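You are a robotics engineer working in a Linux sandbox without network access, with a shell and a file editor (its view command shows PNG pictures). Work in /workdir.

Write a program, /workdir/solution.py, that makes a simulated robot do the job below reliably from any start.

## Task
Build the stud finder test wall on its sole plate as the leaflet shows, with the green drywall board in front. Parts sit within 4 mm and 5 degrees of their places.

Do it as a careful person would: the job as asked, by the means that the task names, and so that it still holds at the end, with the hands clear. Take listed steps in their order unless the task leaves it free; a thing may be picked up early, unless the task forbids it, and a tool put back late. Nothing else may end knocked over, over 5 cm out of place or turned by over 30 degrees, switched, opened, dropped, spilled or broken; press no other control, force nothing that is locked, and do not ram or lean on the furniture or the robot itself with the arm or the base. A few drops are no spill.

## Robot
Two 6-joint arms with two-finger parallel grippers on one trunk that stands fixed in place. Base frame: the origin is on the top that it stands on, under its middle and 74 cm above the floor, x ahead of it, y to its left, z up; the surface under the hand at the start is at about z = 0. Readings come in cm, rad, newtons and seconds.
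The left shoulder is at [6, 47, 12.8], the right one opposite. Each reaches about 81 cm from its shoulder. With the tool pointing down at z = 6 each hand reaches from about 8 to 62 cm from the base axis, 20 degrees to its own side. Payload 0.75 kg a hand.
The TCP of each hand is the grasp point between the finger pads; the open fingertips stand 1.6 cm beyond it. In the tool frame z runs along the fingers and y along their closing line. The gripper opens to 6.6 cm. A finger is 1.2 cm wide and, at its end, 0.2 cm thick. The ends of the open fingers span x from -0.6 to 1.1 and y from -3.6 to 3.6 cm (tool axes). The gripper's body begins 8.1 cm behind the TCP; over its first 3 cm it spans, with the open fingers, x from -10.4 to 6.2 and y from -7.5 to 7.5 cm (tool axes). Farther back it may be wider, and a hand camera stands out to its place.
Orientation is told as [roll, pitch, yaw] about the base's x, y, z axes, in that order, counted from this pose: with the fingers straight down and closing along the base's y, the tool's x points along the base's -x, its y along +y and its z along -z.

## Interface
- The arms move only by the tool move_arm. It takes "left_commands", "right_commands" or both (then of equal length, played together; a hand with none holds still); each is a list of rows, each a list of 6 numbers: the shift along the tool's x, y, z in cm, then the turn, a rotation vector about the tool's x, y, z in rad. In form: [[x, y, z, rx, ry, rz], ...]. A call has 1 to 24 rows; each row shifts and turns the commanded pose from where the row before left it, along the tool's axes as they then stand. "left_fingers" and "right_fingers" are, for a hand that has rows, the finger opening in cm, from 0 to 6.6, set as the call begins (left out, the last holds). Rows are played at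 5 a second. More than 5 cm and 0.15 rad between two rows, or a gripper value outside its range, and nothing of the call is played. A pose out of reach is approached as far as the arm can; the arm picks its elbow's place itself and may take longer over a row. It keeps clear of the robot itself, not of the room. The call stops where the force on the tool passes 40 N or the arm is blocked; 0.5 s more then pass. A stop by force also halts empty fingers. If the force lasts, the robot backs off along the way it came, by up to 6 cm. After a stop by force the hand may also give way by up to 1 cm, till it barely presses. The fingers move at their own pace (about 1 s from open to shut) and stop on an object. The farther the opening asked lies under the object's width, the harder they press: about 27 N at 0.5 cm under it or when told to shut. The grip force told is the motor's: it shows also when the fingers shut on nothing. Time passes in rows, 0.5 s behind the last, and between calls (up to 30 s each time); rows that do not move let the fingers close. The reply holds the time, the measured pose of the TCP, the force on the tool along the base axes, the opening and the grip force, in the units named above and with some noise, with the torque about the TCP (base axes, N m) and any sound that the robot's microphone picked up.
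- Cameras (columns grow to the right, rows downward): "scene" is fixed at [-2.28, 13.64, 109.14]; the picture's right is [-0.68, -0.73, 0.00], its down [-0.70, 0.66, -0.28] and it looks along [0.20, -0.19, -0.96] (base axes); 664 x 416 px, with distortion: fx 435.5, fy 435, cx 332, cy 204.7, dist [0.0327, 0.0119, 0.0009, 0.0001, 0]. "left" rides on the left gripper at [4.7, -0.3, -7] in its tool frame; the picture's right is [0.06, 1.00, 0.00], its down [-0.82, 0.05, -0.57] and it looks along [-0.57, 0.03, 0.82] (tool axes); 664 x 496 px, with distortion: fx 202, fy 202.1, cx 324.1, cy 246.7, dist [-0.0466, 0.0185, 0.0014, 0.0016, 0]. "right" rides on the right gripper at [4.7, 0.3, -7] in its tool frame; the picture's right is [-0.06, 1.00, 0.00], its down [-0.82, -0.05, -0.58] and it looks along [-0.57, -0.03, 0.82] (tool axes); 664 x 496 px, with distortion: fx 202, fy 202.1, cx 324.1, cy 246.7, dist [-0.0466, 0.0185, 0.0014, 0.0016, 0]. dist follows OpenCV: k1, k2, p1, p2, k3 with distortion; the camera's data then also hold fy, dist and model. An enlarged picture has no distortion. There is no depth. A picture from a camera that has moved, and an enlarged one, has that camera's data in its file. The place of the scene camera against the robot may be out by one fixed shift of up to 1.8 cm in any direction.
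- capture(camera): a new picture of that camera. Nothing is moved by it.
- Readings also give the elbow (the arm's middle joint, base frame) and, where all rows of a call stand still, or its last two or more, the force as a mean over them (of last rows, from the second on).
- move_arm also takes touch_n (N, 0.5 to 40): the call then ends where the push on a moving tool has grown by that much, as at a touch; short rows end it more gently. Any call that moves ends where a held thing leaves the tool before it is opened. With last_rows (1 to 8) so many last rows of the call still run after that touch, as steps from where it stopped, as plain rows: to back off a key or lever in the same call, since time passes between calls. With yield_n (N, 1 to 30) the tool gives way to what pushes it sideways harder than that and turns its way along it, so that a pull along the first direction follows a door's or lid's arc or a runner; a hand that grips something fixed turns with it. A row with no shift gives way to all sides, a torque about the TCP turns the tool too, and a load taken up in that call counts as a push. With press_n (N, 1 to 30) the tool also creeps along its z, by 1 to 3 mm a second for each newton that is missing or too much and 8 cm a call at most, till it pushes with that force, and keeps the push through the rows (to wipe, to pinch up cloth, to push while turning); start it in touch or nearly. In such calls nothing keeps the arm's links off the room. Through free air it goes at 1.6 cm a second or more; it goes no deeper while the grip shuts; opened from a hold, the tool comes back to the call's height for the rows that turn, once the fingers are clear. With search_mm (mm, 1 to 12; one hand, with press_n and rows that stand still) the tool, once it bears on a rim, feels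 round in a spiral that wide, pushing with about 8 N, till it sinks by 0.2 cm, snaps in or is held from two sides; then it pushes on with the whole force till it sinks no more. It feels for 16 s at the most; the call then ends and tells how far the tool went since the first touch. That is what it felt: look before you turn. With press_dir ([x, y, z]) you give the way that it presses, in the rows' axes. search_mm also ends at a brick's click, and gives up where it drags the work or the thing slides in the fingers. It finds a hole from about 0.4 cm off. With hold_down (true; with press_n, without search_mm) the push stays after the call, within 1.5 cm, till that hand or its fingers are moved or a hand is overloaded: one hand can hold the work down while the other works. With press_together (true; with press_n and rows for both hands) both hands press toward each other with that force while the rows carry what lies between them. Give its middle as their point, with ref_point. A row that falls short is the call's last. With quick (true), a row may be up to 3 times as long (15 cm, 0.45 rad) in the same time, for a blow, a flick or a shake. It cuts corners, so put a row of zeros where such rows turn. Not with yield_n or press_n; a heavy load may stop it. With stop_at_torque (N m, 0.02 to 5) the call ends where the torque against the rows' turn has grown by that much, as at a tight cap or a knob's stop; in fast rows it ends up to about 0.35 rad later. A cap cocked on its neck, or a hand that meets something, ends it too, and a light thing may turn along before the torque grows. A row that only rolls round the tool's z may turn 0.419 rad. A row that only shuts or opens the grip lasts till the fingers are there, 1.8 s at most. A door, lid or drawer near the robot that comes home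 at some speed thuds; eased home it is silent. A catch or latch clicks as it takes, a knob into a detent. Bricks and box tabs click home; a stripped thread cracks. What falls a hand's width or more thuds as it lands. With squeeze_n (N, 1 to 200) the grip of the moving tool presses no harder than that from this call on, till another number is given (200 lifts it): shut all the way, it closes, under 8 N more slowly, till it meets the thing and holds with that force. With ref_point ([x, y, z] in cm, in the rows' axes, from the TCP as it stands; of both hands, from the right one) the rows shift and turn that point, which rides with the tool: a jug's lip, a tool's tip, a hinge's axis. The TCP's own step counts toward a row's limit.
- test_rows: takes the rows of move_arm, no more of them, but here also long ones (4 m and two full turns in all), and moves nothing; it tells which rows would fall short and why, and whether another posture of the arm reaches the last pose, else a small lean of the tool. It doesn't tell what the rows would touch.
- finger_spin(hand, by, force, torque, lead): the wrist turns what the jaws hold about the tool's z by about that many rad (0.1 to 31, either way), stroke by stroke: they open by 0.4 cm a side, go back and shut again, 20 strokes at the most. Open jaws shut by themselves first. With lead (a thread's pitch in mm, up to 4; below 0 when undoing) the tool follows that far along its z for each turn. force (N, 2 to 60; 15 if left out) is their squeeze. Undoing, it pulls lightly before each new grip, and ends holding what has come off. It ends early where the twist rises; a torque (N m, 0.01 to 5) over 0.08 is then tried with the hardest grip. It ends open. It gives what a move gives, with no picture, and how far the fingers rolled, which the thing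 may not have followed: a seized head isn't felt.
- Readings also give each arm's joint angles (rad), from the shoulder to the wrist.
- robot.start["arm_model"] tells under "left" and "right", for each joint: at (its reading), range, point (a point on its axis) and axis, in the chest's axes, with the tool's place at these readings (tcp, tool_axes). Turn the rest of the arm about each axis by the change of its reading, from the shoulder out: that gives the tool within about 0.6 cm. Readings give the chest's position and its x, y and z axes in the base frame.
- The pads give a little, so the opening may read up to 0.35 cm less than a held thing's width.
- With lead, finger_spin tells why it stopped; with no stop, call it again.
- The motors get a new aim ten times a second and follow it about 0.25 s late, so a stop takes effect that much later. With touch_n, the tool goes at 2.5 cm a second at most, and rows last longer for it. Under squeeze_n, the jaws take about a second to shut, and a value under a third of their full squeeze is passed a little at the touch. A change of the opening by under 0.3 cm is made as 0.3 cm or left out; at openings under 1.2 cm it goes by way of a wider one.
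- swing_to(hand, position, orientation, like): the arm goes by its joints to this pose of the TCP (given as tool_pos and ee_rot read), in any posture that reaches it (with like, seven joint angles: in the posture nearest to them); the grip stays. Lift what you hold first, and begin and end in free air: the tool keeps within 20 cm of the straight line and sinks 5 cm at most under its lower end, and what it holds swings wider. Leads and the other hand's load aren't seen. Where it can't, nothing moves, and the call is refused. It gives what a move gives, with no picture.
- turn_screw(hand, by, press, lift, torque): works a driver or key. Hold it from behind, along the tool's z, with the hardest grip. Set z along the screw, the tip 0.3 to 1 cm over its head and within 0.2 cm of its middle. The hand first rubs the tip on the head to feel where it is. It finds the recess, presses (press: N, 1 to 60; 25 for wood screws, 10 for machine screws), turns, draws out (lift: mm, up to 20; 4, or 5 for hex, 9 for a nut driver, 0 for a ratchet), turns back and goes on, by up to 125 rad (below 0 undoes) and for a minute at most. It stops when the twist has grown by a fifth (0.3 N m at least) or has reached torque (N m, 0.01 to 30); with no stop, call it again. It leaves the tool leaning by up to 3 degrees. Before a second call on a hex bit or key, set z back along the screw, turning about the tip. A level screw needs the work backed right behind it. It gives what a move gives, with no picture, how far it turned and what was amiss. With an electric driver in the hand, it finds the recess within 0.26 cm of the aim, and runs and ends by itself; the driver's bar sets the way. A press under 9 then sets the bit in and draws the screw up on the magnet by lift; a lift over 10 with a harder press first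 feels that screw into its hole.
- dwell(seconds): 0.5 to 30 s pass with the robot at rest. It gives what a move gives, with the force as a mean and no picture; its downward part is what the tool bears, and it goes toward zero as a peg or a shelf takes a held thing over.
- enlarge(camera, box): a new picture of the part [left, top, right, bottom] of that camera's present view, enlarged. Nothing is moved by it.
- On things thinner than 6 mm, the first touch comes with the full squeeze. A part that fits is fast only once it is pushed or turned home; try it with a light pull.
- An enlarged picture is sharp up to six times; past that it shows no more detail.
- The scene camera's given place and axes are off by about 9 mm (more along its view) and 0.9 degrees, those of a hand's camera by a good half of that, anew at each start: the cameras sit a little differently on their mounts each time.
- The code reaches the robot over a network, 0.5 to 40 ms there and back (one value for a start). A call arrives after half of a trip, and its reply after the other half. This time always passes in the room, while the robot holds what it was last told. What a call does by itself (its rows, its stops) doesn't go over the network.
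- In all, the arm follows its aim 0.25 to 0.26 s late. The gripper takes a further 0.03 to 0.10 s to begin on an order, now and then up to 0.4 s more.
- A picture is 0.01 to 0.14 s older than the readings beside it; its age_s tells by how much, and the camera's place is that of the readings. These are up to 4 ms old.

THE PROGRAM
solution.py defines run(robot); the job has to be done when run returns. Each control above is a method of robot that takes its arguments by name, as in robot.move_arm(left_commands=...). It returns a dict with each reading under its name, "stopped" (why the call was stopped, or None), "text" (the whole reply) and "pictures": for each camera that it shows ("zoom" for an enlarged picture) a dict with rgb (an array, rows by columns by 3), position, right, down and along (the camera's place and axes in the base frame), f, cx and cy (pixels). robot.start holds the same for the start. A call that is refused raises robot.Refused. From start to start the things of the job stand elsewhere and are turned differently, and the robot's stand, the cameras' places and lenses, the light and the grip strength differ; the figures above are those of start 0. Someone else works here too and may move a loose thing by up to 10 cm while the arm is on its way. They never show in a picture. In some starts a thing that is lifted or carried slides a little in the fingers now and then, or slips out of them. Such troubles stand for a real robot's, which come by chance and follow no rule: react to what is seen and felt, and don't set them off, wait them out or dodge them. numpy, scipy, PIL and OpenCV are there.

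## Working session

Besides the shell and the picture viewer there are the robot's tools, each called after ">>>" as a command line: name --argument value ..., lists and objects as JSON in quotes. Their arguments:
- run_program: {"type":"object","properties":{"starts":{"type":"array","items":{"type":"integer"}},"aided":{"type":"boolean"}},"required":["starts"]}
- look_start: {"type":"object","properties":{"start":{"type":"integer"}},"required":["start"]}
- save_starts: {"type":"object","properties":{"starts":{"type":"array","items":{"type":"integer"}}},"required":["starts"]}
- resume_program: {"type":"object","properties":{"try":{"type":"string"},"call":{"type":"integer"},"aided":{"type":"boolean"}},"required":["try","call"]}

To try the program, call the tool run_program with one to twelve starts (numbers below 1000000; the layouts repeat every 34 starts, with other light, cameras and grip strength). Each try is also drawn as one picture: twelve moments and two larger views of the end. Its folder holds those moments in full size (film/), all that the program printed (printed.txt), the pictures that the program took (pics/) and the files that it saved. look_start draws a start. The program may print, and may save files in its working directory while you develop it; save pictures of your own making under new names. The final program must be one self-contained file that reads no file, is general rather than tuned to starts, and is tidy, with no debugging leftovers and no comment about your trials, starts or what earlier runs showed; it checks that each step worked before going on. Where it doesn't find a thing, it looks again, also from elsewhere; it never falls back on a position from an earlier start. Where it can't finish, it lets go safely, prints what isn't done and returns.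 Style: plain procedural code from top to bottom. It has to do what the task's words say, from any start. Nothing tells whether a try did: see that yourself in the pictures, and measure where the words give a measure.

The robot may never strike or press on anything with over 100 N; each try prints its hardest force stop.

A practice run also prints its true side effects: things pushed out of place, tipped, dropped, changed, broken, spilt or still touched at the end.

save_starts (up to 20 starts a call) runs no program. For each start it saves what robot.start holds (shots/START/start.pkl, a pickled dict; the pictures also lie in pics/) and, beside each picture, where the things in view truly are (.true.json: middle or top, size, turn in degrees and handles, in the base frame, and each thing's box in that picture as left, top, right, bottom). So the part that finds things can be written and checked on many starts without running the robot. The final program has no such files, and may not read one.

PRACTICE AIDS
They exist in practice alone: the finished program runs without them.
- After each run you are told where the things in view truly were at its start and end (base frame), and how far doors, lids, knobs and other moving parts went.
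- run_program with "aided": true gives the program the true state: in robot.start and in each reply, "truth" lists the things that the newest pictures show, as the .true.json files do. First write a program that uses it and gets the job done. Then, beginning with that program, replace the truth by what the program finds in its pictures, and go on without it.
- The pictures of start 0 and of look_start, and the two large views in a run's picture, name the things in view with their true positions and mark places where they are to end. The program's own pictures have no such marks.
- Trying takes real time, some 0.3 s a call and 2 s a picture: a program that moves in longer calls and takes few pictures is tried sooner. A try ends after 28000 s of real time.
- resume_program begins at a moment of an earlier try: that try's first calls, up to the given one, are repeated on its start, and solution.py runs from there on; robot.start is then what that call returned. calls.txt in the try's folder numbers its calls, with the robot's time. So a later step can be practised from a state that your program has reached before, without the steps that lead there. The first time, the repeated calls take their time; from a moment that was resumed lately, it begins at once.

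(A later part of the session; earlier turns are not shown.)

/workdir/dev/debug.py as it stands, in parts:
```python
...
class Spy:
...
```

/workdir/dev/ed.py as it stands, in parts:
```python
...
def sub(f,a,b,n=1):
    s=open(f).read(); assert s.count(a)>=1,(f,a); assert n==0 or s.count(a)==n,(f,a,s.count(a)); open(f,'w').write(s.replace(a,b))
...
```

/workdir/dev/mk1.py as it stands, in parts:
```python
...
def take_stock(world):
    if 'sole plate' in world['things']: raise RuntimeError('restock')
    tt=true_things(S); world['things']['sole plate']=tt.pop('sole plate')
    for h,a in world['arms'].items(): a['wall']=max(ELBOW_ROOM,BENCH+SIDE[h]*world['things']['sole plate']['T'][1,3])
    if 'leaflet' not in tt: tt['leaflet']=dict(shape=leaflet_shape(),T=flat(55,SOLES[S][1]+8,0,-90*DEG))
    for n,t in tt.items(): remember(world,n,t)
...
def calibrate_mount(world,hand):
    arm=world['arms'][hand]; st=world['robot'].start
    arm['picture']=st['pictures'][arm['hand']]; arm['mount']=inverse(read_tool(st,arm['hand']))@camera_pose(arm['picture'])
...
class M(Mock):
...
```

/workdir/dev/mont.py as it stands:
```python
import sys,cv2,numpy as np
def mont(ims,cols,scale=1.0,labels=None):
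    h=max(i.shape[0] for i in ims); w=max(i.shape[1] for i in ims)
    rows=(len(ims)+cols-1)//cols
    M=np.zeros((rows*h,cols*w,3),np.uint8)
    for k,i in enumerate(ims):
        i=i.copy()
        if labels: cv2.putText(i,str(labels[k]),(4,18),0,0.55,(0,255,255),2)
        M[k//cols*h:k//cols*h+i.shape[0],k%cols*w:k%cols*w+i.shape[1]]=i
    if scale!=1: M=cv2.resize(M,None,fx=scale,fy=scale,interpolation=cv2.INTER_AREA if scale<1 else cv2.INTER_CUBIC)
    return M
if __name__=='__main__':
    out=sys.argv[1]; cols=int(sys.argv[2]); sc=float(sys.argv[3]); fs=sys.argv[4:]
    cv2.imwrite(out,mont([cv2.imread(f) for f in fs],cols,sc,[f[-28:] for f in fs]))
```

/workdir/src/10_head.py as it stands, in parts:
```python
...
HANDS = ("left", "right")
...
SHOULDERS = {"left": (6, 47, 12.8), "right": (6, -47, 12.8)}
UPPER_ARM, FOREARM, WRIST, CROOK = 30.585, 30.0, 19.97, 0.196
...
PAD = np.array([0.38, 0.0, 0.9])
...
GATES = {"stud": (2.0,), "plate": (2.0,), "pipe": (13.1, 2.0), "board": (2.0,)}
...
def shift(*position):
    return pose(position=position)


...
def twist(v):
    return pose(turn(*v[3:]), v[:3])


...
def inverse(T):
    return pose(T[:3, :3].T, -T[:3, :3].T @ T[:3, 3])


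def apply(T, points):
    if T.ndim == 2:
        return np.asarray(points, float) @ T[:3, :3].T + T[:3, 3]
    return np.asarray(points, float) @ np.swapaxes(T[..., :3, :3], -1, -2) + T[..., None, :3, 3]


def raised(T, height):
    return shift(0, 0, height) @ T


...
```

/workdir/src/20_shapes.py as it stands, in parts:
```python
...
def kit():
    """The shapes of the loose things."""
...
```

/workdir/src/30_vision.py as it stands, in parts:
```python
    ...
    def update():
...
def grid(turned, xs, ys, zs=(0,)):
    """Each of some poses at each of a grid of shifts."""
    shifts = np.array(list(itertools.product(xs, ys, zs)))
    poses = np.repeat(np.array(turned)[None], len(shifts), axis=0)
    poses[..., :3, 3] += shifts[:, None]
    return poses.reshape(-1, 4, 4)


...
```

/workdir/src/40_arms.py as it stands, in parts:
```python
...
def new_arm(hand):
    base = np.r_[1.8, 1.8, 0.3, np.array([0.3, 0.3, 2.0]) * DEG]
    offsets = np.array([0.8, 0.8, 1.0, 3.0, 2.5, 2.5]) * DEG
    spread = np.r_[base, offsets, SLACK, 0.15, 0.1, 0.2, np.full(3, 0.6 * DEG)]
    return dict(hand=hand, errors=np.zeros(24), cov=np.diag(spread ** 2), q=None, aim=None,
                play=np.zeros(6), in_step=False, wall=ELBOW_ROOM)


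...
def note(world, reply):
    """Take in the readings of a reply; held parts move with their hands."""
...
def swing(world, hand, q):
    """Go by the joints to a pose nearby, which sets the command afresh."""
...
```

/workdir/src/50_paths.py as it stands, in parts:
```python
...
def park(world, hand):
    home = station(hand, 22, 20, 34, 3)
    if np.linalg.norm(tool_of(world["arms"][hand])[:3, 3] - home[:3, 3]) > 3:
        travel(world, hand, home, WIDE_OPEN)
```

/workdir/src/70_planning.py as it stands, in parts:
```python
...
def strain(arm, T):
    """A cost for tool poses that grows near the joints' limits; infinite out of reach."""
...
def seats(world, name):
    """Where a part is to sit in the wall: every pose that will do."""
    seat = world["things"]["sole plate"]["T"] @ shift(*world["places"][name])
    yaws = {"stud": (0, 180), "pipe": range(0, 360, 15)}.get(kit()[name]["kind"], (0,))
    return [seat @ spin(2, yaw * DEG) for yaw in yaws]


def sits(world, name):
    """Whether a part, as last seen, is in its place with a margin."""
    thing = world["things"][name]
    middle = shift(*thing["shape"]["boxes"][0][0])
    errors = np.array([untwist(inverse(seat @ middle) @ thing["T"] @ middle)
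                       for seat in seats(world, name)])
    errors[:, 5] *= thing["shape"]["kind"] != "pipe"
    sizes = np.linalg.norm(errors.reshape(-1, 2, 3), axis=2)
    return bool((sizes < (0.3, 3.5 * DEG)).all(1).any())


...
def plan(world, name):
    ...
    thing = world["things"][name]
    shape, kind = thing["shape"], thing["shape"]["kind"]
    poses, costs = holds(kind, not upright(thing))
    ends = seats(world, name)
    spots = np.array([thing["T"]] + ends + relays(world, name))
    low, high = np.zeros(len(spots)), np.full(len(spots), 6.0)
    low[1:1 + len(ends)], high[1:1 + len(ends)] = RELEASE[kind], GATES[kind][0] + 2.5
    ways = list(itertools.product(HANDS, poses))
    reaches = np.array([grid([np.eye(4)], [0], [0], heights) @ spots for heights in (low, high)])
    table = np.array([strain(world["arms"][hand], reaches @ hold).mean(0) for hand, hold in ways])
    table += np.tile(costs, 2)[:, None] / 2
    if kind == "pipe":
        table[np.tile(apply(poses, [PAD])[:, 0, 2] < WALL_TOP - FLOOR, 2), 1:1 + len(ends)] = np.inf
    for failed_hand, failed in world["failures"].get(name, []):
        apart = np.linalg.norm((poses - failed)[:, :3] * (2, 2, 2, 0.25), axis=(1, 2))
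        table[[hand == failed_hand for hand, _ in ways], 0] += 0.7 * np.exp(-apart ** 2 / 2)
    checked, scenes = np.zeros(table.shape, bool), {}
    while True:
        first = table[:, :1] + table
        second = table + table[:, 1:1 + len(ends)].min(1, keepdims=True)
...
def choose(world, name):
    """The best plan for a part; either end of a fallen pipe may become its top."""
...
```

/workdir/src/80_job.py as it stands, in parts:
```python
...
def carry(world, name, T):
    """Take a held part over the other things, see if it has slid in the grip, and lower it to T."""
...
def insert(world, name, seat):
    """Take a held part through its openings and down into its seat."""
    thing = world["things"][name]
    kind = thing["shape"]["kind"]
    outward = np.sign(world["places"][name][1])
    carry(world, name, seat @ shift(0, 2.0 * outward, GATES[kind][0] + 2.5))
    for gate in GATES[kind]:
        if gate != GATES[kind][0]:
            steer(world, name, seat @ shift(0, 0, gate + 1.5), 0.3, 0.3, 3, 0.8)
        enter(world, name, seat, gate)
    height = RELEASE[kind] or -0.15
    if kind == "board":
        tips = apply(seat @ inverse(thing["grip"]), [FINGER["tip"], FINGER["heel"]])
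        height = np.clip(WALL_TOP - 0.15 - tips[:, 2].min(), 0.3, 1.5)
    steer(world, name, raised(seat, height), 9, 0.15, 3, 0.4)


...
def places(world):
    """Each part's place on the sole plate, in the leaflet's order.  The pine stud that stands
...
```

```bash
cd /workdir/runs/031_start4102 && sed -n 450,502p calls.txt | awk '{printf "%s:%s:%s  ", $1,$2,$4} NR%8==0{print ""}'; echo; ls pics | grep png | awk -F_ '$1>480 && $1<560' | tr '\n' ' '; cat ../../dev/debug.py | head -150
```

```text
450:749.5:move_arm  451:749.5:enlarge  452:749.6:enlarge  453:753.0:swing_to  454:757.7:move_arm  455:763.0:move_arm  456:764.9:move_arm  457:765.0:test_rows  
458:765.0:test_rows  459:765.0:test_rows  460:765.0:test_rows  461:770.0:move_arm  462:770.0:capture  463:772.3:move_arm  464:772.3:capture  465:774.0:move_arm  
466:775.7:move_arm  467:775.7:capture  468:777.6:move_arm  469:778.5:move_arm  470:778.5:capture  471:779.6:move_arm  472:781.9:move_arm  473:784.4:move_arm  
474:788.3:move_arm  475:790.1:move_arm  476:794.4:move_arm  477:794.5:enlarge  478:796.8:move_arm  479:797.8:move_arm  480:798.7:move_arm  481:799.6:move_arm  
482:804.3:move_arm  483:806.2:move_arm  484:806.2:enlarge  485:808.6:move_arm  486:812.5:move_arm  487:814.2:move_arm  488:815.1:move_arm  489:816.2:move_arm  
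490:817.1:move_arm  491:818.0:move_arm  492:818.9:move_arm  493:821.4:move_arm  494:822.9:move_arm  495:823.8:move_arm  496:824.9:move_arm  497:826.0:move_arm  
498:828.1:move_arm  499:829.6:move_arm  500:831.4:move_arm  501:833.9:move_arm  502:835.6:move_arm  
484_zoom.png 485_zoom.png 491_zoom.png 492_zoom.png 497_zoom.png 498_zoom.png 508_right.png 510_right.png 514_right.png 517_right.png 524_zoom.png 531_zoom.png 553_left.png 555_left.png 557_left.png 559_left.png 

# ================================================================ development hooks
import pickle, time, traceback, copy, os
np.set_printoptions(precision=2, suppress=True, linewidth=200)
DBG = dict(calls=0, pics=0, log=None, truth={}, moves=[], t0=time.time(), world=None, n=0, base=0)

def say(*a):
    if DBG["log"] is None: DBG["log"] = open("log.txt", "w")
    print("[%d p%d]" % (DBG["calls"] + DBG["base"], DBG["pics"]), *a, file=DBG["log"], flush=True)

class Spy:
    def __init__(s, robot): s.r = robot; s.start = robot.start; s.Refused = robot.Refused
    def __getattr__(s, k):
        def f(**kw):
            r = getattr(s.r, k)(**kw); DBG["calls"] += 1; DBG["pics"] += len(r.get("pictures") or {})
            if "left_wrist_force" in r: DBG["force"] = {h: np.array(r[h + "_wrist_force"]) for h in HANDS}
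            if r.get("stopped"): say("STOPPED", k, r["stopped"])
            t = r.get("text", "")
            if k == "test_rows" and "short" in t: say("TEST", t[:250])
            for line in t.split("\n"):
                if k != "test_rows" and any(x in line.lower() for x in ("sound", "thud", "short", "click", "heard")): say("TEXT", line[:200])
            if r.get("truth"): DBG["truth"] = r["truth"]
            return r
        return f

def snapshot(world, tag, extra=None):
    w = {k: v for k, v in world.items() if k != "robot"}
    w["arms"] = {h: dict(a, picture=dict(a.get("picture", {}), rgb=None)) for h, a in world["arms"].items()}
    for k in ("things", "last seen"): w[k] = {n: (dict(t, shape=None) if n in KITNAMES else t) for n, t in world[k].items()}
    os.makedirs("snap", exist_ok=True)
    pickle.dump((w, DBG["pics"], extra), open("snap/%04d_%s.pkl" % (DBG["calls"] + DBG["base"], tag), "wb"))
KITNAMES = list(kit()) + ["sole plate"]

def rel(world, name):
    t = world["things"][name]; seat = world["things"]["sole plate"]["T"] @ shift(*world["places"][name])
    E = inverse(seat) @ t["T"]; s = "foot %s lean %s" % (E[:3, 3], E[:2, 2] / DEG)
    if t["shape"]["kind"] != "pipe": s += " yaw %.1f" % ((yaw_of(E) / DEG + 90) % 180 - 90)
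    return s

def true_of(world, name):
    t = world["things"][name]; c = apply(t["T"], (0, 0, {"stud": 6.65}.get(t["shape"]["kind"], t["shape"]["boxes"][0][0][2])))
    tr = DBG["truth"]; tr = tr["things"] if isinstance(tr, dict) and "things" in tr else tr
    k = [x for x in tr if x["name"] == name.rstrip(" 12")]
    if not k: return ""
    x = min(k, key=lambda x: np.linalg.norm(c - x["centre"]))
    return "| true %s est-true %s tilt %s" % (np.array(x["centre"]), c - x["centre"], x.get("tilt"))

def hook(fn, before=None, after=None):
    old = globals()[fn]
    def new(*a, **k):
        if before: before(*a, **k)
        try: r = old(*a, **k)
        except Trouble as e:
            say("TROUBLE in", fn, e); raise
        if after: after(r, *a, **k)
        return r
    globals()[fn] = new

def _watch_after(r, world, name, hands=HANDS, afresh=False):
    t = world["things"][name]; so = world["things"]["sole plate"]
    g = ""
    if t.get("hand") and DBG.get("grip") is not None:
        d = untwist(shift(*-PAD) @ t["grip"] @ inverse(DBG["grip"]) @ shift(*PAD)); g = "dgrip %s %s" % (d[:3], np.round(d[3:] / DEG, 1))
    say(" watch" + ("*" if afresh else " ") + str(len(hands)), rel(world, name), "m %d/%d sole %d/%d" % (t["matched"], t["seen"], so["matched"], so["seen"]), g, true_of(world, name))
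def _watch_before(world, name, *a, **k):
    snapshot(world, "watch", ((name,) + a, k)); DBG["grip"] = world["things"][name].get("grip")
def _sight_before(world, hand, name, reach):
    snapshot(world, "sight", (hand, name, reach)); DBG["old"] = world["things"][name]["T"]; DBG["oldtool"] = tool_of(world["arms"][hand])
def _sight_after(r, world, hand, name, reach):
    t = world["things"][name]; d = apply(inverse(tool_of(world["arms"][hand])), middle_of(t)) - apply(inverse(DBG["oldtool"]), middle_of(dict(t, T=DBG["old"])))
    say(" sight moved", d, "m %d/%d" % (t["matched"], t["seen"]), true_of(world, name))
def _steer_before(*a, **k): DBG["c0"] = DBG["calls"]
def _after(tag):
    def f(r, world, name, T, *a, **k):
        t = world["things"][name]; seat = world["things"]["sole plate"]["T"] @ shift(*world["places"][name])
        say(" %s %.2f (%d)" % (tag, T[2, 3] - seat[2, 3], DBG["calls"] - DBG["c0"]), rel(world, name), "Fz %.0f" % DBG["force"][t["hand"]][2])
    return f
def _play_after(r, world, hand, aims, opening=None, **k):
    a = world["arms"][hand]; DBG["moves"].append((DBG["calls"], hand, np.array(aims), a["q"], a["play"], DBG["force"][hand]))
def _dip_before(*a, **k): DBG["c0"] = DBG["calls"]; DBG["dips"] = DBG.get("dips", 0) + 1
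hook("watch", _watch_before, _watch_after)
hook("sight", _sight_before, _sight_after)
hook("steer", _steer_before, _after("steer"))
hook("dip", _dip_before, _after("dip"))
hook("play", None, _play_after)
hook("choose", None, lambda r, world, name: say("CHOOSE", name, r[0], "lean %.0f" % np.degrees(np.arccos(-r[1][2, 2])), "pad", apply(r[1], PAD), "to", r[2][:3, 3], r[3], "t=%.0f" % (time.time() - DBG["t0"])))
hook("pick", None, lambda r, world, name, hand, hold: say("PICK opening %.2f" % world["arms"][hand]["opening"]))
hook("post", None, lambda r, world, hand, name, T: say(" post", hand, "eye-work", apply(inverse(world["things"]["sole plate"]["T"]) @ tool_of(world["arms"][hand]), world["arms"][hand]["mount"][:3, 3]) - world["places"][name]))
hook("enter", lambda *a: DBG.update(dips=0, p0=DBG["pics"]), lambda r, world, name, seat, gate: say("ENTERED", name, gate, "dips", DBG["dips"], "pics", DBG["pics"] - DBG["p0"]))
hook("put_back", lambda world, name: say("PUT BACK", name))
def _stock_before(world): DBG.update(world=world); snapshot(world, "stock")
hook("take_stock", _stock_before, lambda r, world: say("STOCK", {n: tuple(np.round(middle_of(t), 1).tolist()) + (round(float(t.get("evidence", 0)), 1),) for n, t in world["things"].items() if n in kit() and not t.get("seated")}))
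hook("fit_part", lambda world, name: snapshot(world, "part", name), lambda r, world, name: say("SEATED", name, rel(world, name), true_of(world, name)))
_run = run
def run(robot):
    try: _run(Spy(robot))
    except Exception:
        say(traceback.format_exc()); print(traceback.format_exc()[-400:])
    say("END t=%.0f" % (time.time() - DBG["t0"]))
    pickle.dump(DBG["moves"], open("moves.pkl", "wb"))
_route = route
def route(world, hand, goal, opening, gap):
    try: return _route(world, hand, goal, opening, gap)
    except Trouble:
        a = world["arms"][hand]; b, p = obstacles(world, hand), outline_of_hand(world, hand, opening); q = joints_for(a, goal)
        say("ROUTE", hand, bearings(hand, tool_of(a)), bearings(hand, goal), a["q"], q, "gaps", clearance(a, a["q"], p, b), None if np.isnan(q).any() else clearance(a, q, p, b)); snapshot(world, "route", (hand, goal, opening)); raise
```

```bash
cd /workdir/runs/031_start4102 && python ../../dev/mont.py /tmp/m.png 3 0.75 pics/517_right.png pics/524_zoom.png pics/531_zoom.png && cat pics/517_right.json; echo; cat pics/524_zoom.json; echo; cat pics/531_zoom.json
```

```text
{"position": [46.47, -42.08, 20.86], "right": [-0.9981, -0.0505, -0.0354], "down": [-0.0617, 0.8042, 0.5911], "along": [-0.0014, 0.5921, -0.8058], "f": 202.0, "cx": 324.1, "cy": 246.7, "fy": 202.1, "dist": [-0.0466, 0.0185, 0.0014, 0.0016, 0], "model": "radial", "age_s": 0.02}
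{"position": [35.65, -7.54, 26.12], "right": [-0.9999, 0.0087, -0.01], "down": [0.0007, 0.7911, 0.6116], "along": [0.0133, 0.6116, -0.7911], "f": 258.4, "cx": 319.1, "cy": 327.0, "age_s": 0.022}
{"position": [46.25, -40.11, 39.55], "right": [-0.9964, -0.0755, -0.0396], "down": [-0.0852, 0.8844, 0.459], "along": [0.0004, 0.4607, -0.8875], "f": 257.8, "cx": 326.0, "cy": 326.4, "age_s": 0.041}
```

View /tmp/m.png

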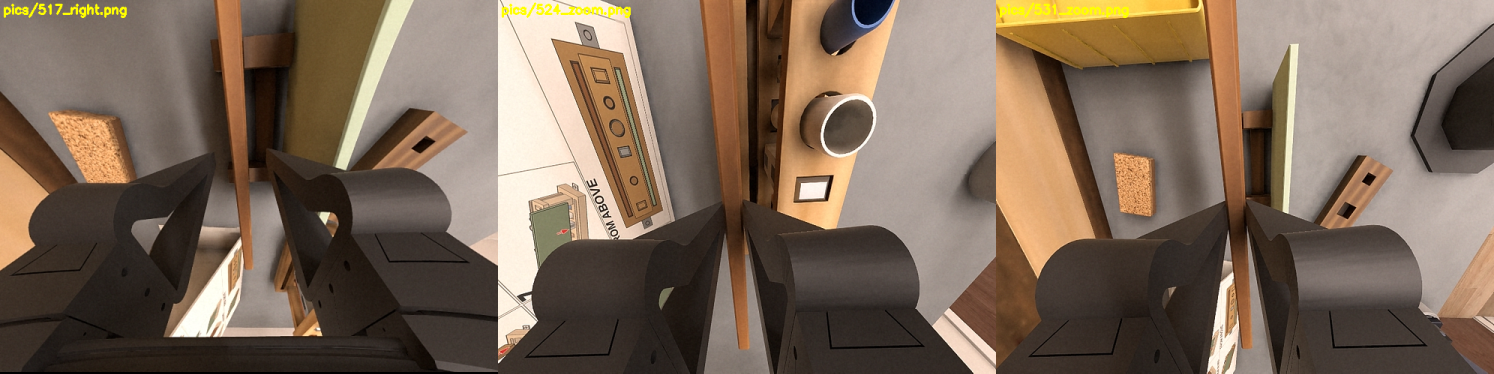

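```bash
cd /workdir/dev && ls && cat mk1.py && cat mk2.py | head -60 && cat ed.py && cat build.sh
```

```text
a1.py
a2.py
a3.py
a4.py
a5.py
ag.py
b1.py
b2.py
base.py
bb.py
bo.py
bp.py
build.sh
bv.py
bw.py
c1.py
cl.py
col.py
cov1.py
debug.py
ds.py
e1.py
ed.py
ef.py
f1.py
fp.py
kin.py
lay.py
lib.py
lint.py
mem.py
mk1.py
mk2.py
mk3.py
mock.py
mont.py
mv1.py
o1.py
pl1.py
pl2.py
plot.py
res.sh
rk.py
rp1026.py
rp2.py
rs.py
rw.py
s1.py
se1.py
se2.py
sm.py
soles.pkl
st1.py
st2.py
sv.py
t1.py
t2.py
t3.py
t4.py
t5.py
t6.py
tm.py
tm2.py
tm3.py
tm4.py
tmp_a.py
ts.py
v1.py
va.py
vis0.py
w1.py
w2.py
wrap.py
x_drop.py
x_resume.py
x_self.py
x_step.py
x_survey.py
# whole program on the kinematic mock with perfect sight
import lib,os,sys
from lib import *
from mock import Mock
os.makedirs('/tmp/mk',exist_ok=True); os.chdir('/tmp/mk')
def take_stock(world):
    if 'sole plate' in world['things']: raise RuntimeError('restock')
    tt=true_things(S); world['things']['sole plate']=tt.pop('sole plate')
    for h,a in world['arms'].items(): a['wall']=max(ELBOW_ROOM,BENCH+SIDE[h]*world['things']['sole plate']['T'][1,3])
    if 'leaflet' not in tt: tt['leaflet']=dict(shape=leaflet_shape(),T=flat(55,SOLES[S][1]+8,0,-90*DEG))
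    for n,t in tt.items(): remember(world,n,t)
def sight(world,hand,name,reach):
    world['things'][name].update(matched=0,seen=0); return True
def watch(world,name,hands=HANDS,afresh=False):
    for n in(name,'sole plate'): world['things'][n].update(matched=0,seen=0)
def calibrate_mount(world,hand):
    arm=world['arms'][hand]; st=world['robot'].start
    arm['picture']=st['pictures'][arm['hand']]; arm['mount']=inverse(read_tool(st,arm['hand']))@camera_pose(arm['picture'])
_pick=lib.pick
def pick(world,name,hand,hold):
    lib.W=width_in(world['things'][name]['shape'],hold)-.08; return _pick(world,name,hand,hold)
class M(Mock):
    def move_arm(s,**k):
        for h in HANDS:
            if k.get(h+'_fingers')==0: k[h+'_fingers']=lib.W
        return Mock.move_arm(s,**k)
for f in(take_stock,sight,watch,calibrate_mount,pick): setattr(lib,f.__name__,f)
exec(compile(open('/workdir/dev/debug.py').read().replace('"log.txt"','"log%d.txt"%os.getpid()'),'debug','exec'),lib.__dict__); lib.snapshot=lambda *a:None
for S in map(int,sys.argv[1:]):
    r=M(S); t=time.time(); lib.run(r); print(S,'calls',r.calls,'rows',r.rows,'%.0fs'%(time.time()-t),flush=True)
# fallen parts on the kinematic mock: mk2.py seed count [kinds]
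import lib,os,sys
from lib import *
src=open('/workdir/dev/mk1.py').read().split('for S in map')[0]; exec(src)
seed,count=int(sys.argv[1]),int(sys.argv[2]); kinds=sys.argv[3:] or ['stud','pipe']
class Done(Exception): pass
for k in range(seed,seed+count):
    rng=np.random.default_rng(k); S=int(rng.integers(34)); r=M(S)
    w={"robot":lib.Spy(r),"arms":{h:new_arm(h) for h in HANDS},"things":{},"last seen":{},"origins":{},"failures":{}}
    note(w,r.start)
    for h,a in w['arms'].items():
        lib.swing(w,h,a['q']+(0,-.22,.06,0,.06,0)); lib.park(w,h); calibrate_mount(w,h)
    take_stock(w); w['places']=places(w); names=list(w['places'])
    name=rng.choice([n for n in names if kit()[n]['kind'] in kinds]); name=str(name)
    for n in names[:names.index(name)]: w['things'][n].update(T=seats(w,n)[0],seated=True)
    t=w['things'][name]; st=[T for T in sprawls(t['shape']) if rng.random()<.5 and abs(T[2,:3]).max()<.999 or apply(T,t['shape']['boxes'][0][0])[2]<2]; a=middle_of(t)[:2]; b=seats(w,name)[0][:2,3]
    boxes=solids([x for n,x in w['things'].items() if n!=name]+room(w)[1:])
    while True:
        p=a+(b-a)*rng.choice([0,0,rng.random()])+rng.normal(size=2)*7; T=shift(*p,0)@st[rng.integers(len(st))]
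        if distances(boxes,apply(T,surface(t['shape']['boxes'],1))).min()>.3: break
    t['T']=T; t0=time.time(); n0=[]
    c0=lib.choose
    def ch(world,name):
        m=c0(world,name); n0.append('%s%d%s'%(m[0][0],round(np.degrees(np.arccos(-m[1][2,2]))),'' if m[3] else 'R')); return m
    lib.choose=ch
    try:
        for _ in range(3):
            if not lib.sits(w,name): lib.move_part(w,name)
        res='ok' if lib.sits(w,name) else 'not seated'
    except Trouble as e: res='FAIL '+str(e)
    lib.choose=c0
    print(k,'S',S,name,'at',np.round(p),'dir %.0f'%(np.arctan2(T[1,2],T[0,2])/DEG),n0,res,'%.0fs'%(time.time()-t0),flush=True)
import os
os.chdir('/workdir')
def sub(f,a,b,n=1):
    s=open(f).read(); assert s.count(a)>=1,(f,a); assert n==0 or s.count(a)==n,(f,a,s.count(a)); open(f,'w').write(s.replace(a,b))
def redef(f,name,text):
    import re
    s=open(f).read(); m=re.search(r'^def %s\(.*?(?=\n\n\n|\Z)'%name,s,re.S|re.M); assert m,name
    open(f,'w').write(s[:m.start()]+text.strip('\n')+s[m.end():])
H,S,V,A,P,E,L,J=['src/%s.py'%x for x in('10_head','20_shapes','30_vision','40_arms','50_paths','60_seeing','70_planning','80_job')]
#!/bin/bash
# usage: build.sh [extra files appended]
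cd /workdir; python - "$@" <<'X'
import glob,sys,ast
s="\n\n\n".join(open(f).read().strip("\n") for f in sorted(glob.glob("src/*.py"))+sys.argv[1:])+"\n"
ast.parse(s); open("solution.py","w").write(s)
X
python -m pyflakes solution.py 2>/dev/null; true
```

```bash
cd /workdir/dev && cat > mg.py <<'X'
# reach margin (cm, wrist to full stretch) of the chosen holds at the poses really visited
import lib,os,sys
from lib import *
exec(open('/workdir/dev/mk1.py').read().split('for S in map')[0])
def spare(arm,T):
    e=arm['errors']; Tt=inverse(twist(e[:6]))@T@inverse(twist(e[18:]))
    r=np.linalg.norm(Tt[:3,3]-WRIST*Tt[:3,2]-SHOULDERS[arm['hand']])
    b=0.16+max(0,e[8]); return np.sqrt(UPPER_ARM**2+FOREARM**2+2*UPPER_ARM*FOREARM*np.cos(b))-r
kinds=sys.argv[3:]
for S in range(int(sys.argv[1]),int(sys.argv[2])):
    r=M(S); w={"robot":lib.Spy(r),"arms":{h:new_arm(h) for h in HANDS},"things":{},"last seen":{},"origins":{},"failures":{}}
    note(w,r.start)
    for h,a in w['arms'].items():
        lib.swing(w,h,a['q']+(0,-.22,.06,0,.06,0)); lib.park(w,h); calibrate_mount(w,h)
    take_stock(w); w['places']=places(w); out=[]
    for name in w['places']:
        kind=kit()[name]['kind']
        if kind in kinds:
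            try:
                hand,hold,spot,last=lib.choose(w,name); a=w['arms'][hand]
                o=np.sign(w['places'][name][1])
                s=min(spare(a,spot@shift(0,2*o*k,GATES[kind][0]+2.5)@hold) for k in(0,1)) if last else 99
                out.append('%s %s lean%2.0f x%+.0f pick %.1f seat %.1f'%(name[:3],hand[0],np.degrees(np.arccos(-hold[2,2])),apply(hold,PAD)[0],spare(a,raised(w['things'][name]['T'],6)@hold),s))
            except Trouble as e: out.append(name+' '+str(e))
        w['things'][name].update(T=seats(w,name)[0],seated=True)
    print(S,' | '.join(out),flush=True)
X
(python mg.py 0 17 board > /tmp/a.txt 2>&1 & python mg.py 17 34 board > /tmp/b.txt 2>&1; wait); cat /tmp/a.txt /tmp/b.txt; echo $((4102%34))
```

```text
0 ply r lean10 x+0 pick 9.1 seat 3.0 | dry r lean 0 x+0 pick 11.9 seat 4.5
1 ply r lean 0 x+0 pick 5.6 seat 1.6 | dry r lean 0 x+0 pick 10.6 seat 5.4
2 ply r lean10 x+0 pick 9.4 seat 3.5 | dry r lean 0 x+0 pick 14.6 seat 4.5
3 ply r lean 0 x+0 pick 17.1 seat 1.1 | dry r lean 0 x+0 pick 21.1 seat 4.9
4 ply r lean 0 x+0 pick 11.0 seat 3.7 | dry r lean 0 x+0 pick 14.7 seat 7.8
5 ply r lean10 x+0 pick 17.8 seat 2.4 | dry r lean 0 x+0 pick 18.7 seat 2.4
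6 ply r lean10 x+0 pick 8.2 seat 3.5 | dry r lean 0 x+0 pick 13.8 seat 4.4
7 ply r lean44 x+6 pick 23.2 seat 2.6 | dry l lean44 x-3 pick 1.0 seat 28.1
8 ply r lean 0 x+0 pick 11.1 seat 1.4 | dry r lean 0 x+0 pick 13.1 seat 5.2
9 ply r lean 0 x+0 pick 14.2 seat 1.8 | dry r lean 0 x+0 pick 16.9 seat 5.5
10 ply r lean10 x+0 pick 12.4 seat 2.9 | dry r lean 0 x+0 pick 16.2 seat 4.1
11 ply r lean 0 x+0 pick 12.9 seat 8.5 | dry r lean 0 x+0 pick 17.6 seat 12.9
12 ply r lean36 x+6 pick 17.9 seat 0.6 | dry r lean36 x+3 pick 17.2 seat 1.9
13 ply r lean10 x+0 pick 12.9 seat 2.8 | dry r lean 0 x+0 pick 14.7 seat 3.9
14 ply r lean10 x+0 pick 21.5 seat 3.2 | dry r lean 0 x+0 pick 23.6 seat 2.3
15 ply r lean 0 x+0 pick 15.2 seat 7.9 | dry r lean 0 x+0 pick 18.7 seat 11.3
16 ply r lean10 x+0 pick 13.0 seat 2.4 | dry r lean 0 x+0 pick 16.5 seat 2.4
17 ply r lean20 x+0 pick 17.3 seat 2.8 | dry r lean10 x+0 pick 16.3 seat 3.6
18 ply r lean 0 x+0 pick 10.4 seat 9.1 | dry r lean 0 x+0 pick 15.3 seat 13.4
19 ply r lean10 x+0 pick 14.8 seat 3.1 | dry r lean 0 x+0 pick 20.0 seat 4.1
20 ply r lean10 x+0 pick 14.0 seat 3.8 | dry r lean 0 x+0 pick 17.0 seat 4.9
21 ply r lean10 x+0 pick 11.7 seat 3.6 | dry r lean 0 x+0 pick 15.7 seat 4.6
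22 ply r lean10 x+0 pick 11.2 seat 3.6 | dry r lean 0 x+0 pick 15.5 seat 4.7
23 ply r lean10 x+0 pick 17.1 seat 3.1 | dry r lean 0 x+0 pick 19.4 seat 2.4
24 ply r lean 0 x+0 pick 11.8 seat 5.5 | dry r lean 0 x+0 pick 16.3 seat 9.0
25 ply r lean20 x+3 pick 12.3 seat 1.5 | dry r lean20 x+0 pick 15.7 seat 2.9
26 ply r lean 0 x+0 pick 19.4 seat 6.4 | dry r lean 0 x+0 pick 23.6 seat 8.8
27 ply r lean 0 x+0 pick 10.5 seat 3.6 | dry r lean 0 x+0 pick 15.4 seat 7.5
28 ply r lean10 x+0 pick 18.1 seat 2.1 | dry r lean10 x+0 pick 21.4 seat 5.2
29 ply r lean10 x+0 pick 13.6 seat 3.8 | dry r lean 0 x+0 pick 17.4 seat 4.6
30 ply r lean10 x+0 pick 8.5 seat 3.9 | dry r lean 0 x+0 pick 9.7 seat 4.9
31 ply r lean10 x+0 pick 11.7 seat 3.2 | dry r lean 0 x+0 pick 14.9 seat 4.3
32 ply r lean10 x+0 pick 9.6 seat 3.4 | dry r lean 0 x+0 pick 15.0 seat 4.4
33 ply r lean 0 x+0 pick 9.2 seat 6.9 | dry r lean 0 x+0 pick 14.1 seat 11.2
22
```

```bash
cd /workdir && python - <<'X'
import sys; sys.path.insert(0,'dev')
from ed import *
sub(L,'''def sits(world, name):''','''def approach(world, name, seat):
    """Where a part is brought before it is lined up over its seat; a board keeps off the wall."""
    outward = np.sign(world["places"][name][1])
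    return seat @ shift(0, 2.0 * outward, GATES[kit()[name]["kind"]][0] + 2.5)


def sits(world, name):''')
sub(L,'''    reaches = np.array([grid([np.eye(4)], [0], [0], heights) @ spots for heights in (low, high)])
    table = np.array([strain(world["arms"][hand], reaches @ hold).mean(0) for hand, hold in ways])
    table += np.tile(costs, 2)[:, None] / 2
''','''    reaches = np.array([grid([np.eye(4)], [0], [0], rises) @ spots for rises in (low, high, high)])
    reaches[2, 1:1 + len(ends)] = [approach(world, name, seat) for seat in ends]
    strains = np.array([strain(world["arms"][hand], reaches @ hold) for hand, hold in ways])
    table = (strains[:, 0] + strains[:, 1:].max(1) + np.tile(costs, 2)[:, None]) / 2
''')
sub(J,'''    outward = np.sign(world["places"][name][1])
    carry(world, name, seat @ shift(0, 2.0 * outward, GATES[kind][0] + 2.5))
''','''    carry(world, name, approach(world, name, seat))
''')
X
cat dev/lib.py | head -30; cd dev; (python mg.py 0 17 board > /tmp/a2.txt 2>&1 & python mg.py 17 34 board > /tmp/b2.txt 2>&1; wait); cat /tmp/a.txt /tmp/b.txt > /tmp/old.txt; cat /tmp/a2.txt /tmp/b2.txt > /tmp/new.txt; diff /tmp/old.txt /tmp/new.txt
```

```text
import sys,glob,pickle,json,time
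sys.path.insert(0,'/workdir/dev')
for _f in sorted(glob.glob('/workdir/src/*.py')): exec(compile(open(_f).read(),_f,'exec'))
from mont import mont
np.set_printoptions(precision=2,suppress=True,linewidth=200)
def loadlog(f):
    L=pickle.load(open(f,'rb'))
    for d in L:
        for p in d.get('pics',{}).values(): p['rgb']=cv2.imdecode(np.frombuffer(p['rgb'],np.uint8),1)[:,:,::-1].copy()
    return L
def loadpic(f):
    c=json.load(open(f[:-4]+'.json')); c['rgb']=cv2.imread(f)[:,:,::-1].copy(); return c
def camT(c):
    U,_,V=np.linalg.svd(np.stack([c['right'],c['down'],c['along']],1)); return pose(U@V,c['position'])
def toolT(r,h): return pose(Rotation.from_euler('xyz',r[h+'_ee_rot']).as_matrix()@np.diag([-1.,1,-1]),r[h+'_tool_pos'])
def overlay(view,things,s=2,box=None,blockers=()):
    im=view['image'].clip(0,255).astype(np.uint8)[:,:,::-1].copy(); im[view['depth']==0]//=2; im[view['depth']==0]+=np.uint8((40,0,0))
    im=cv2.resize(im,None,fx=s,fy=s,interpolation=cv2.INTER_CUBIC)
    for t in things:
        f=find_edges(view,t,[o for o in things if o is not t]+list(blockers),2*view.get('zoom',1))
        if not f: continue
        e,w,P,g=edge_errors(view,t,f,1.)
        for u,ok in zip((pixel_of(view,P)+.5)*s-.5,(w>.02)&(abs(e)<.8*view.get('zoom',1))):
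            cv2.circle(im,(int(u[0]*16),int(u[1]*16)),int(10+3*s),(0,255,0) if ok else (0,0,255),-1,cv2.LINE_AA,4)
    if box is not None: im=im[int(box[1]*s):int(box[3]*s),int(box[0]*s):int(box[2]*s)]
    return im
def truth(s): return json.load(open(f'/workdir/shots/{s}/pics/000_scene.true.json'))['things']
def start(s): return pickle.load(open(f'/workdir/shots/{s}/start.pkl','rb'))
SOLES=pickle.load(open('/workdir/dev/soles.pkl','rb'))
def true_things(s):
2c2
< 1 ply r lean 0 x+0 pick 5.6 seat 1.6 | dry r lean 0 x+0 pick 10.6 seat 5.4
---
> 1 ply r lean10 x+0 pick 6.6 seat 4.3 | dry r lean 0 x+0 pick 10.6 seat 5.4
4c4
< 3 ply r lean 0 x+0 pick 17.1 seat 1.1 | dry r lean 0 x+0 pick 21.1 seat 4.9
---
> 3 ply r lean10 x+0 pick 18.4 seat 3.9 | dry r lean 0 x+0 pick 21.1 seat 4.9
9,10c9,10
< 8 ply r lean 0 x+0 pick 11.1 seat 1.4 | dry r lean 0 x+0 pick 13.1 seat 5.2
< 9 ply r lean 0 x+0 pick 14.2 seat 1.8 | dry r lean 0 x+0 pick 16.9 seat 5.5
---
> 8 ply r lean10 x+0 pick 13.9 seat 4.1 | dry r lean 0 x+0 pick 13.1 seat 5.2
> 9 ply r lean10 x+0 pick 16.6 seat 4.5 | dry r lean 0 x+0 pick 16.9 seat 5.5
13c13
< 12 ply r lean36 x+6 pick 17.9 seat 0.6 | dry r lean36 x+3 pick 17.2 seat 1.9
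---
> 12 ply r lean44 x+6 pick 20.6 seat 3.0 | dry r lean36 x+3 pick 17.2 seat 1.9
26c26
< 25 ply r lean20 x+3 pick 12.3 seat 1.5 | dry r lean20 x+0 pick 15.7 seat 2.9
---
> 25 ply r lean28 x+0 pick 12.8 seat 1.7 | dry r lean20 x+0 pick 15.7 seat 2.9
```

```bash
cd /workdir/dev; (timeout 560 python mk1.py $(seq 0 16) > /tmp/a3.txt 2>&1 & timeout 560 python mk1.py $(seq 17 33) > /tmp/b3.txt 2>&1; wait); cat /tmp/a3.txt /tmp/b3.txt | sort | uniq -c | sort -rn | head -50 | awk '{printf "%s; ", $0}' | tr -s ' '; cd ..; dev/build.sh; python dev/lint.py; md5sum solution.py; wc -l solution.py
```

```text
 34 The wall is built.; 1 9 calls 259 rows 2622 27s; 1 8 calls 261 rows 2626 25s; 1 7 calls 259 rows 2596 22s; 1 6 calls 256 rows 2575 26s; 1 5 calls 255 rows 2557 24s; 1 4 calls 279 rows 2757 25s; 1 33 calls 271 rows 2606 26s; 1 32 calls 257 rows 2589 27s; 1 31 calls 254 rows 2561 26s; 1 30 calls 271 rows 2752 26s; 1 3 calls 257 rows 2597 23s; 1 29 calls 254 rows 2544 24s; 1 28 calls 253 rows 2550 24s; 1 27 calls 258 rows 2548 26s; 1 26 calls 263 rows 2629 24s; 1 25 calls 259 rows 2618 27s; 1 24 calls 266 rows 2612 23s; 1 23 calls 260 rows 2637 25s; 1 22 calls 255 rows 2564 26s; 1 21 calls 274 rows 2754 25s; 1 20 calls 257 rows 2536 26s; 1 2 calls 256 rows 2547 26s; 1 19 calls 258 rows 2622 25s; 1 18 calls 278 rows 2727 25s; 1 17 calls 260 rows 2621 29s; 1 16 calls 253 rows 2567 28s; 1 15 calls 267 rows 2642 25s; 1 14 calls 275 rows 2713 25s; 1 13 calls 254 rows 2585 25s; 1 12 calls 266 rows 2605 26s; 1 11 calls 276 rows 2674 24s; 1 10 calls 256 rows 2591 26s; 1 1 calls 257 rows 2598 26s; 1 0 calls 257 rows 2566 27s; nodoc ['sole_shape', 'stud_shape', 'plate_shape', 'pipe_shape', 'leaflet_shape', 'new_arm']
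2078 lines; >100: 0 >110: 0
3191d002272013499475e15ef7401854  solution.py
2077 solution.py
```

```bash
cd /workdir && cp solution.py bak/solution_032.py && cp -r src bak/src_032
```

```text
(no output)
```

>>> run_program --starts '[5101,5103,5109,5112,5125,5122]'

```text
start 5101: the program ran to its end; ended at 975 s after 602 calls; force stops 0; side effects: none; picture: runs/032_start5101/film.png
truly, at the start (base frame, cm): pine stud middle [36.1, 28.9, 6.7], turned 109.0 degrees; steel stud middle [42.3, 35.3, 6.7], turned -124.0 degrees; pine stud middle [42.2, 9.1, 6.7], turned -88.0 degrees; top plate middle [14.7, 25.3, 0.9], turned 7.0 degrees; copper pipe middle [16.3, -19.8, 8.5], turned -121.0 degrees; white pipe middle [13.0, -25.4, 8.5], turned -121.0 degrees; blue conduit middle [9.6, -30.9, 8.5], turned -121.0 degrees; drywall board middle [45.3, -33.0, 7.3], turned -89.0 degrees; plywood board middle [51.3, -32.8, 7.3], turned -89.0 degrees; test wall leaflet middle [59.4, 6.4, 13.3], turned -86.0 degrees; board stand middle [48.3, -32.9, 1.3], turned -89.0 degrees; pipe block middle [13.0, -25.4, 1.5], turned -121.0 degrees; sanding block middle [67.0, -33.0, 1.5], turned -98.0 degrees
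truly, at the end (base frame, cm): pine stud middle [31.0, 7.8, 7.9], turned 90.0 degrees; steel stud middle [31.0, -3.0, 7.9], turned 90.0 degrees; pine stud middle [31.0, -13.8, 7.9], turned -90.0 degrees; top plate middle [31.0, -3.0, 13.4], turned -90.0 degrees; copper pipe middle [31.0, 2.3, 9.1], turned -130.0 degrees; white pipe middle [31.1, -6.8, 9.1], turned -128.0 degrees; blue conduit middle [31.0, -10.4, 9.1], turned -121.0 degrees; drywall board middle [27.8, -3.0, 7.7], turned -90.0 degrees; plywood board middle [34.2, -2.9, 7.7], turned -90.0 degrees; pipe block middle [13.0, -25.4, 1.5], turned -121.0 degrees; board stand middle [48.2, -32.9, 1.3], turned -89.0 degrees
The wall is built.

start 5103: the program ran to its end; ended at 916 s after 567 calls; force stops 0; side effects: none; picture: runs/032_start5103/film.png
truly, at the start (base frame, cm): pine stud middle [31.4, 29.0, 6.7], turned -97.0 degrees; steel stud middle [30.6, 36.3, 6.7], turned 68.0 degrees; pine stud middle [32.6, 18.5, 6.7], turned -134.0 degrees; top plate middle [18.2, 24.8, 0.9], turned -62.0 degrees; copper pipe middle [15.6, -21.8, 8.5], turned -68.0 degrees; white pipe middle [18.1, -27.8, 8.5], turned -68.0 degrees; blue conduit middle [20.5, -33.8, 8.5], turned -68.0 degrees; drywall board middle [32.7, -37.7, 7.3], turned -102.0 degrees; plywood board middle [38.6, -38.9, 7.3], turned -102.0 degrees; test wall leaflet middle [48.8, 5.7, 13.3], turned -83.0 degrees; board stand middle [35.6, -38.3, 1.3], turned -102.0 degrees; pipe block middle [18.1, -27.8, 1.5], turned -68.0 degrees; sanding block middle [67.0, -33.0, 1.5], turned -98.0 degrees; parts bin middle [63.0, -59.0, 6.3], turned -86.0 degrees
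truly, at the end (base frame, cm): pine stud middle [31.0, 7.8, 7.9], turned -90.0 degrees; steel stud middle [31.0, -3.0, 7.9], turned 90.0 degrees; pine stud middle [31.0, -13.8, 7.9], turned 90.0 degrees; top plate middle [31.0, -3.0, 13.4], turned -90.0 degrees; copper pipe middle [30.9, 2.4, 9.1], turned -102.0 degrees; white pipe middle [31.0, -6.7, 9.1], turned -85.0 degrees; blue conduit middle [31.0, -10.5, 9.1], turned -58.0 degrees; drywall board middle [27.8, -3.0, 7.7], turned -90.0 degrees; plywood board middle [34.3, -2.9, 7.7], turned -90.0 degrees; pipe block middle [18.0, -27.8, 1.5], turned -68.0 degrees; board stand middle [35.6, -38.3, 1.3], turned -102.0 degrees
The wall is built.

start 5109: the program ran to its end; ended at 923 s after 569 calls; force stops 0; side effects: none; picture: runs/032_start5109/film.png
truly, at the start (base frame, cm): pine stud middle [31.1, 25.0, 6.7], turned -71.0 degrees; steel stud middle [38.9, 37.3, 6.7], turned -83.0 degrees; pine stud middle [25.0, 17.8, 6.7], turned 5.0 degrees; top plate middle [8.1, 21.6, 0.9], turned 49.0 degrees; copper pipe middle [24.1, -29.6, 8.5], turned -97.0 degrees; white pipe middle [23.2, -36.1, 8.5], turned -97.0 degrees; blue conduit middle [21.8, -41.8, 8.5], turned -99.0 degrees; drywall board middle [36.8, -33.3, 7.3], turned -125.0 degrees; plywood board middle [41.7, -36.8, 7.3], turned -125.0 degrees; board stand middle [39.2, -35.1, 1.3], turned -125.0 degrees; test wall leaflet middle [55.8, 9.7, 13.3], turned -89.0 degrees; pipe block middle [23.2, -36.1, 1.5], turned -97.0 degrees; sanding block middle [67.0, -33.0, 1.5], turned -98.0 degrees; parts bin middle [63.0, -59.0, 6.3], turned -86.0 degrees
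truly, at the end (base frame, cm): pine stud middle [31.0, 7.8, 7.9], turned -90.0 degrees; steel stud middle [31.0, -3.0, 7.9], turned -90.0 degrees; pine stud middle [31.0, -13.8, 7.9], turned -90.0 degrees; top plate middle [31.0, -3.0, 13.4], turned -90.0 degrees; copper pipe middle [30.9, 2.4, 9.1], turned -117.0 degrees; white pipe middle [30.9, -6.9, 9.1], turned -69.0 degrees; blue conduit middle [30.9, -10.5, 9.1], turned -94.0 degrees; drywall board middle [27.8, -3.0, 7.7], turned -90.0 degrees; plywood board middle [34.2, -3.1, 7.7], turned -90.0 degrees; pipe block middle [23.1, -36.1, 1.5], turned -97.0 degrees; board stand middle [39.1, -35.0, 1.3], turned -125.0 degrees
The wall is built.

start 5112: the program ran to its end; ended at 1001 s after 609 calls; force stops 0; side effects: none; picture: runs/032_start5112/film.png
truly, at the start (base frame, cm): pine stud middle [34.6, 51.0, 6.7], turned -100.0 degrees; steel stud middle [43.1, 48.8, 6.7], turned -150.0 degrees; pine stud middle [21.2, 30.0, 6.7], turned -47.0 degrees; top plate middle [20.0, 52.2, 0.9], turned -85.0 degrees; copper pipe middle [22.4, -11.3, 8.5], turned -118.0 degrees; white pipe middle [19.3, -17.0, 8.5], turned -118.0 degrees; blue conduit middle [16.3, -22.7, 8.5], turned -118.0 degrees; drywall board middle [39.9, -8.8, 7.3], turned -122.0 degrees; plywood board middle [45.0, -12.0, 7.3], turned -122.0 degrees; board stand middle [42.4, -10.4, 1.3], turned -122.0 degrees; pipe block middle [19.3, -17.0, 1.5], turned -118.0 degrees; test wall leaflet middle [59.9, 31.8, 13.3], turned -98.0 degrees; sanding block middle [67.0, -13.0, 1.5], turned -98.0 degrees
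truly, at the end (base frame, cm): pine stud middle [31.0, 27.8, 7.9], turned -90.0 degrees; steel stud middle [31.0, 17.0, 7.9], turned 90.0 degrees; pine stud middle [31.0, 6.2, 7.9], turned -90.0 degrees; top plate middle [31.1, 17.0, 13.4], turned -90.0 degrees; copper pipe middle [30.9, 22.5, 9.1], turned -98.0 degrees; white pipe middle [31.0, 13.3, 9.1], turned -110.0 degrees; blue conduit middle [30.9, 9.7, 9.1], turned -172.0 degrees; drywall board middle [27.8, 16.9, 7.7], turned -90.0 degrees; plywood board middle [34.3, 17.1, 7.7], turned -90.0 degrees; pipe block middle [19.4, -17.0, 1.5], turned -118.0 degrees; test wall leaflet middle [59.9, 31.8, 13.3], turned -98.0 degrees
The wall is built.

start 5125: the program ran to its end; ended at 937 s after 586 calls; force stops 0; side effects: none; picture: runs/032_start5125/film.png
truly, at the start (base frame, cm): pine stud middle [25.3, 29.0, 6.7], turned -14.0 degrees; steel stud middle [46.4, 36.6, 6.7], turned -97.0 degrees; pine stud middle [40.5, 25.3, 6.7], turned 55.0 degrees; top plate middle [10.5, 26.2, 0.9], turned -115.0 degrees; copper pipe middle [25.0, -19.7, 8.5], turned -128.0 degrees; white pipe middle [21.1, -24.8, 8.5], turned -128.0 degrees; blue conduit middle [17.1, -30.0, 8.5], turned -128.0 degrees; drywall board middle [38.3, -23.0, 7.3], turned -92.0 degrees; plywood board middle [44.3, -23.2, 7.3], turned -92.0 degrees; board stand middle [41.3, -23.1, 1.3], turned -92.0 degrees; pipe block middle [21.1, -24.8, 1.5], turned -128.0 degrees; test wall leaflet middle [60.7, 6.2, 13.3], turned -88.0 degrees; sanding block middle [67.0, -23.0, 1.5], turned -98.0 degrees
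truly, at the end (base frame, cm): pine stud middle [31.0, 17.8, 7.9], turned -90.0 degrees; steel stud middle [31.0, 7.0, 7.9], turned -90.0 degrees; pine stud middle [31.0, -3.8, 7.9], turned 90.0 degrees; top plate middle [30.9, 7.0, 13.4], turned -90.0 degrees; copper pipe middle [31.1, 12.3, 9.1], turned -140.0 degrees; white pipe middle [31.0, 3.2, 9.1], turned -127.0 degrees; blue conduit middle [31.0, -0.5, 9.1], turned -145.0 degrees; drywall board middle [27.8, 7.0, 7.7], turned -90.0 degrees; plywood board middle [34.2, 7.0, 7.7], turned -90.0 degrees; pipe block middle [20.9, -24.9, 1.5], turned -128.0 degrees; board stand middle [40.8, -23.2, 1.3], turned -92.0 degrees
The wall is built.

start 5122: the program ran to its end; ended at 1139 s after 688 calls; force stops 0; side effects: none; picture: runs/032_start5122/film.png
truly, at the start (base frame, cm): pine stud middle [26.6, 16.0, 6.7], turned -95.0 degrees; steel stud middle [41.0, 24.7, 6.7], turned -104.0 degrees; pine stud middle [40.8, 12.1, 6.7], turned -108.0 degrees; top plate middle [13.8, 26.3, 0.9], turned -121.0 degrees; copper pipe middle [28.2, -23.5, 8.5], turned -113.0 degrees; white pipe middle [25.7, -29.5, 8.5], turned -113.0 degrees; blue conduit middle [23.1, -35.5, 8.5], turned -113.0 degrees; drywall board middle [40.5, -37.7, 7.3], turned -86.0 degrees; plywood board middle [46.5, -37.2, 7.3], turned -86.0 degrees; test wall leaflet middle [55.8, 5.2, 13.3], turned -92.0 degrees; pipe block middle [25.7, -29.5, 1.5], turned -113.0 degrees; board stand middle [43.5, -37.5, 1.3], turned -86.0 degrees
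truly, at the end (base frame, cm): pine stud middle [31.0, 7.8, 7.9], turned -90.0 degrees; steel stud middle [31.0, -3.0, 7.9], turned -90.0 degrees; pine stud middle [31.0, -13.8, 7.9], turned -90.0 degrees; top plate middle [31.1, -3.0, 13.4], turned -90.0 degrees; copper pipe middle [31.0, 2.5, 9.1], turned -118.0 degrees; white pipe middle [30.9, -6.9, 9.1], turned -95.0 degrees; blue conduit middle [31.0, -10.5, 9.1], turned -79.0 degrees; drywall board middle [27.8, -3.0, 7.7], turned -90.0 degrees; plywood board middle [34.2, -3.0, 7.7], turned -90.0 degrees; pipe block middle [25.6, -29.6, 1.5], turned -113.0 degrees; board stand middle [43.3, -37.5, 1.3], turned -86.0 degrees
Looking again: the top plate slipped out of the fingers
Looking again: the top plate is no longer where it was
The wall is built.
```

```bash
cd /workdir && md5sum solution.py
```

```text
3191d002272013499475e15ef7401854  solution.py
```

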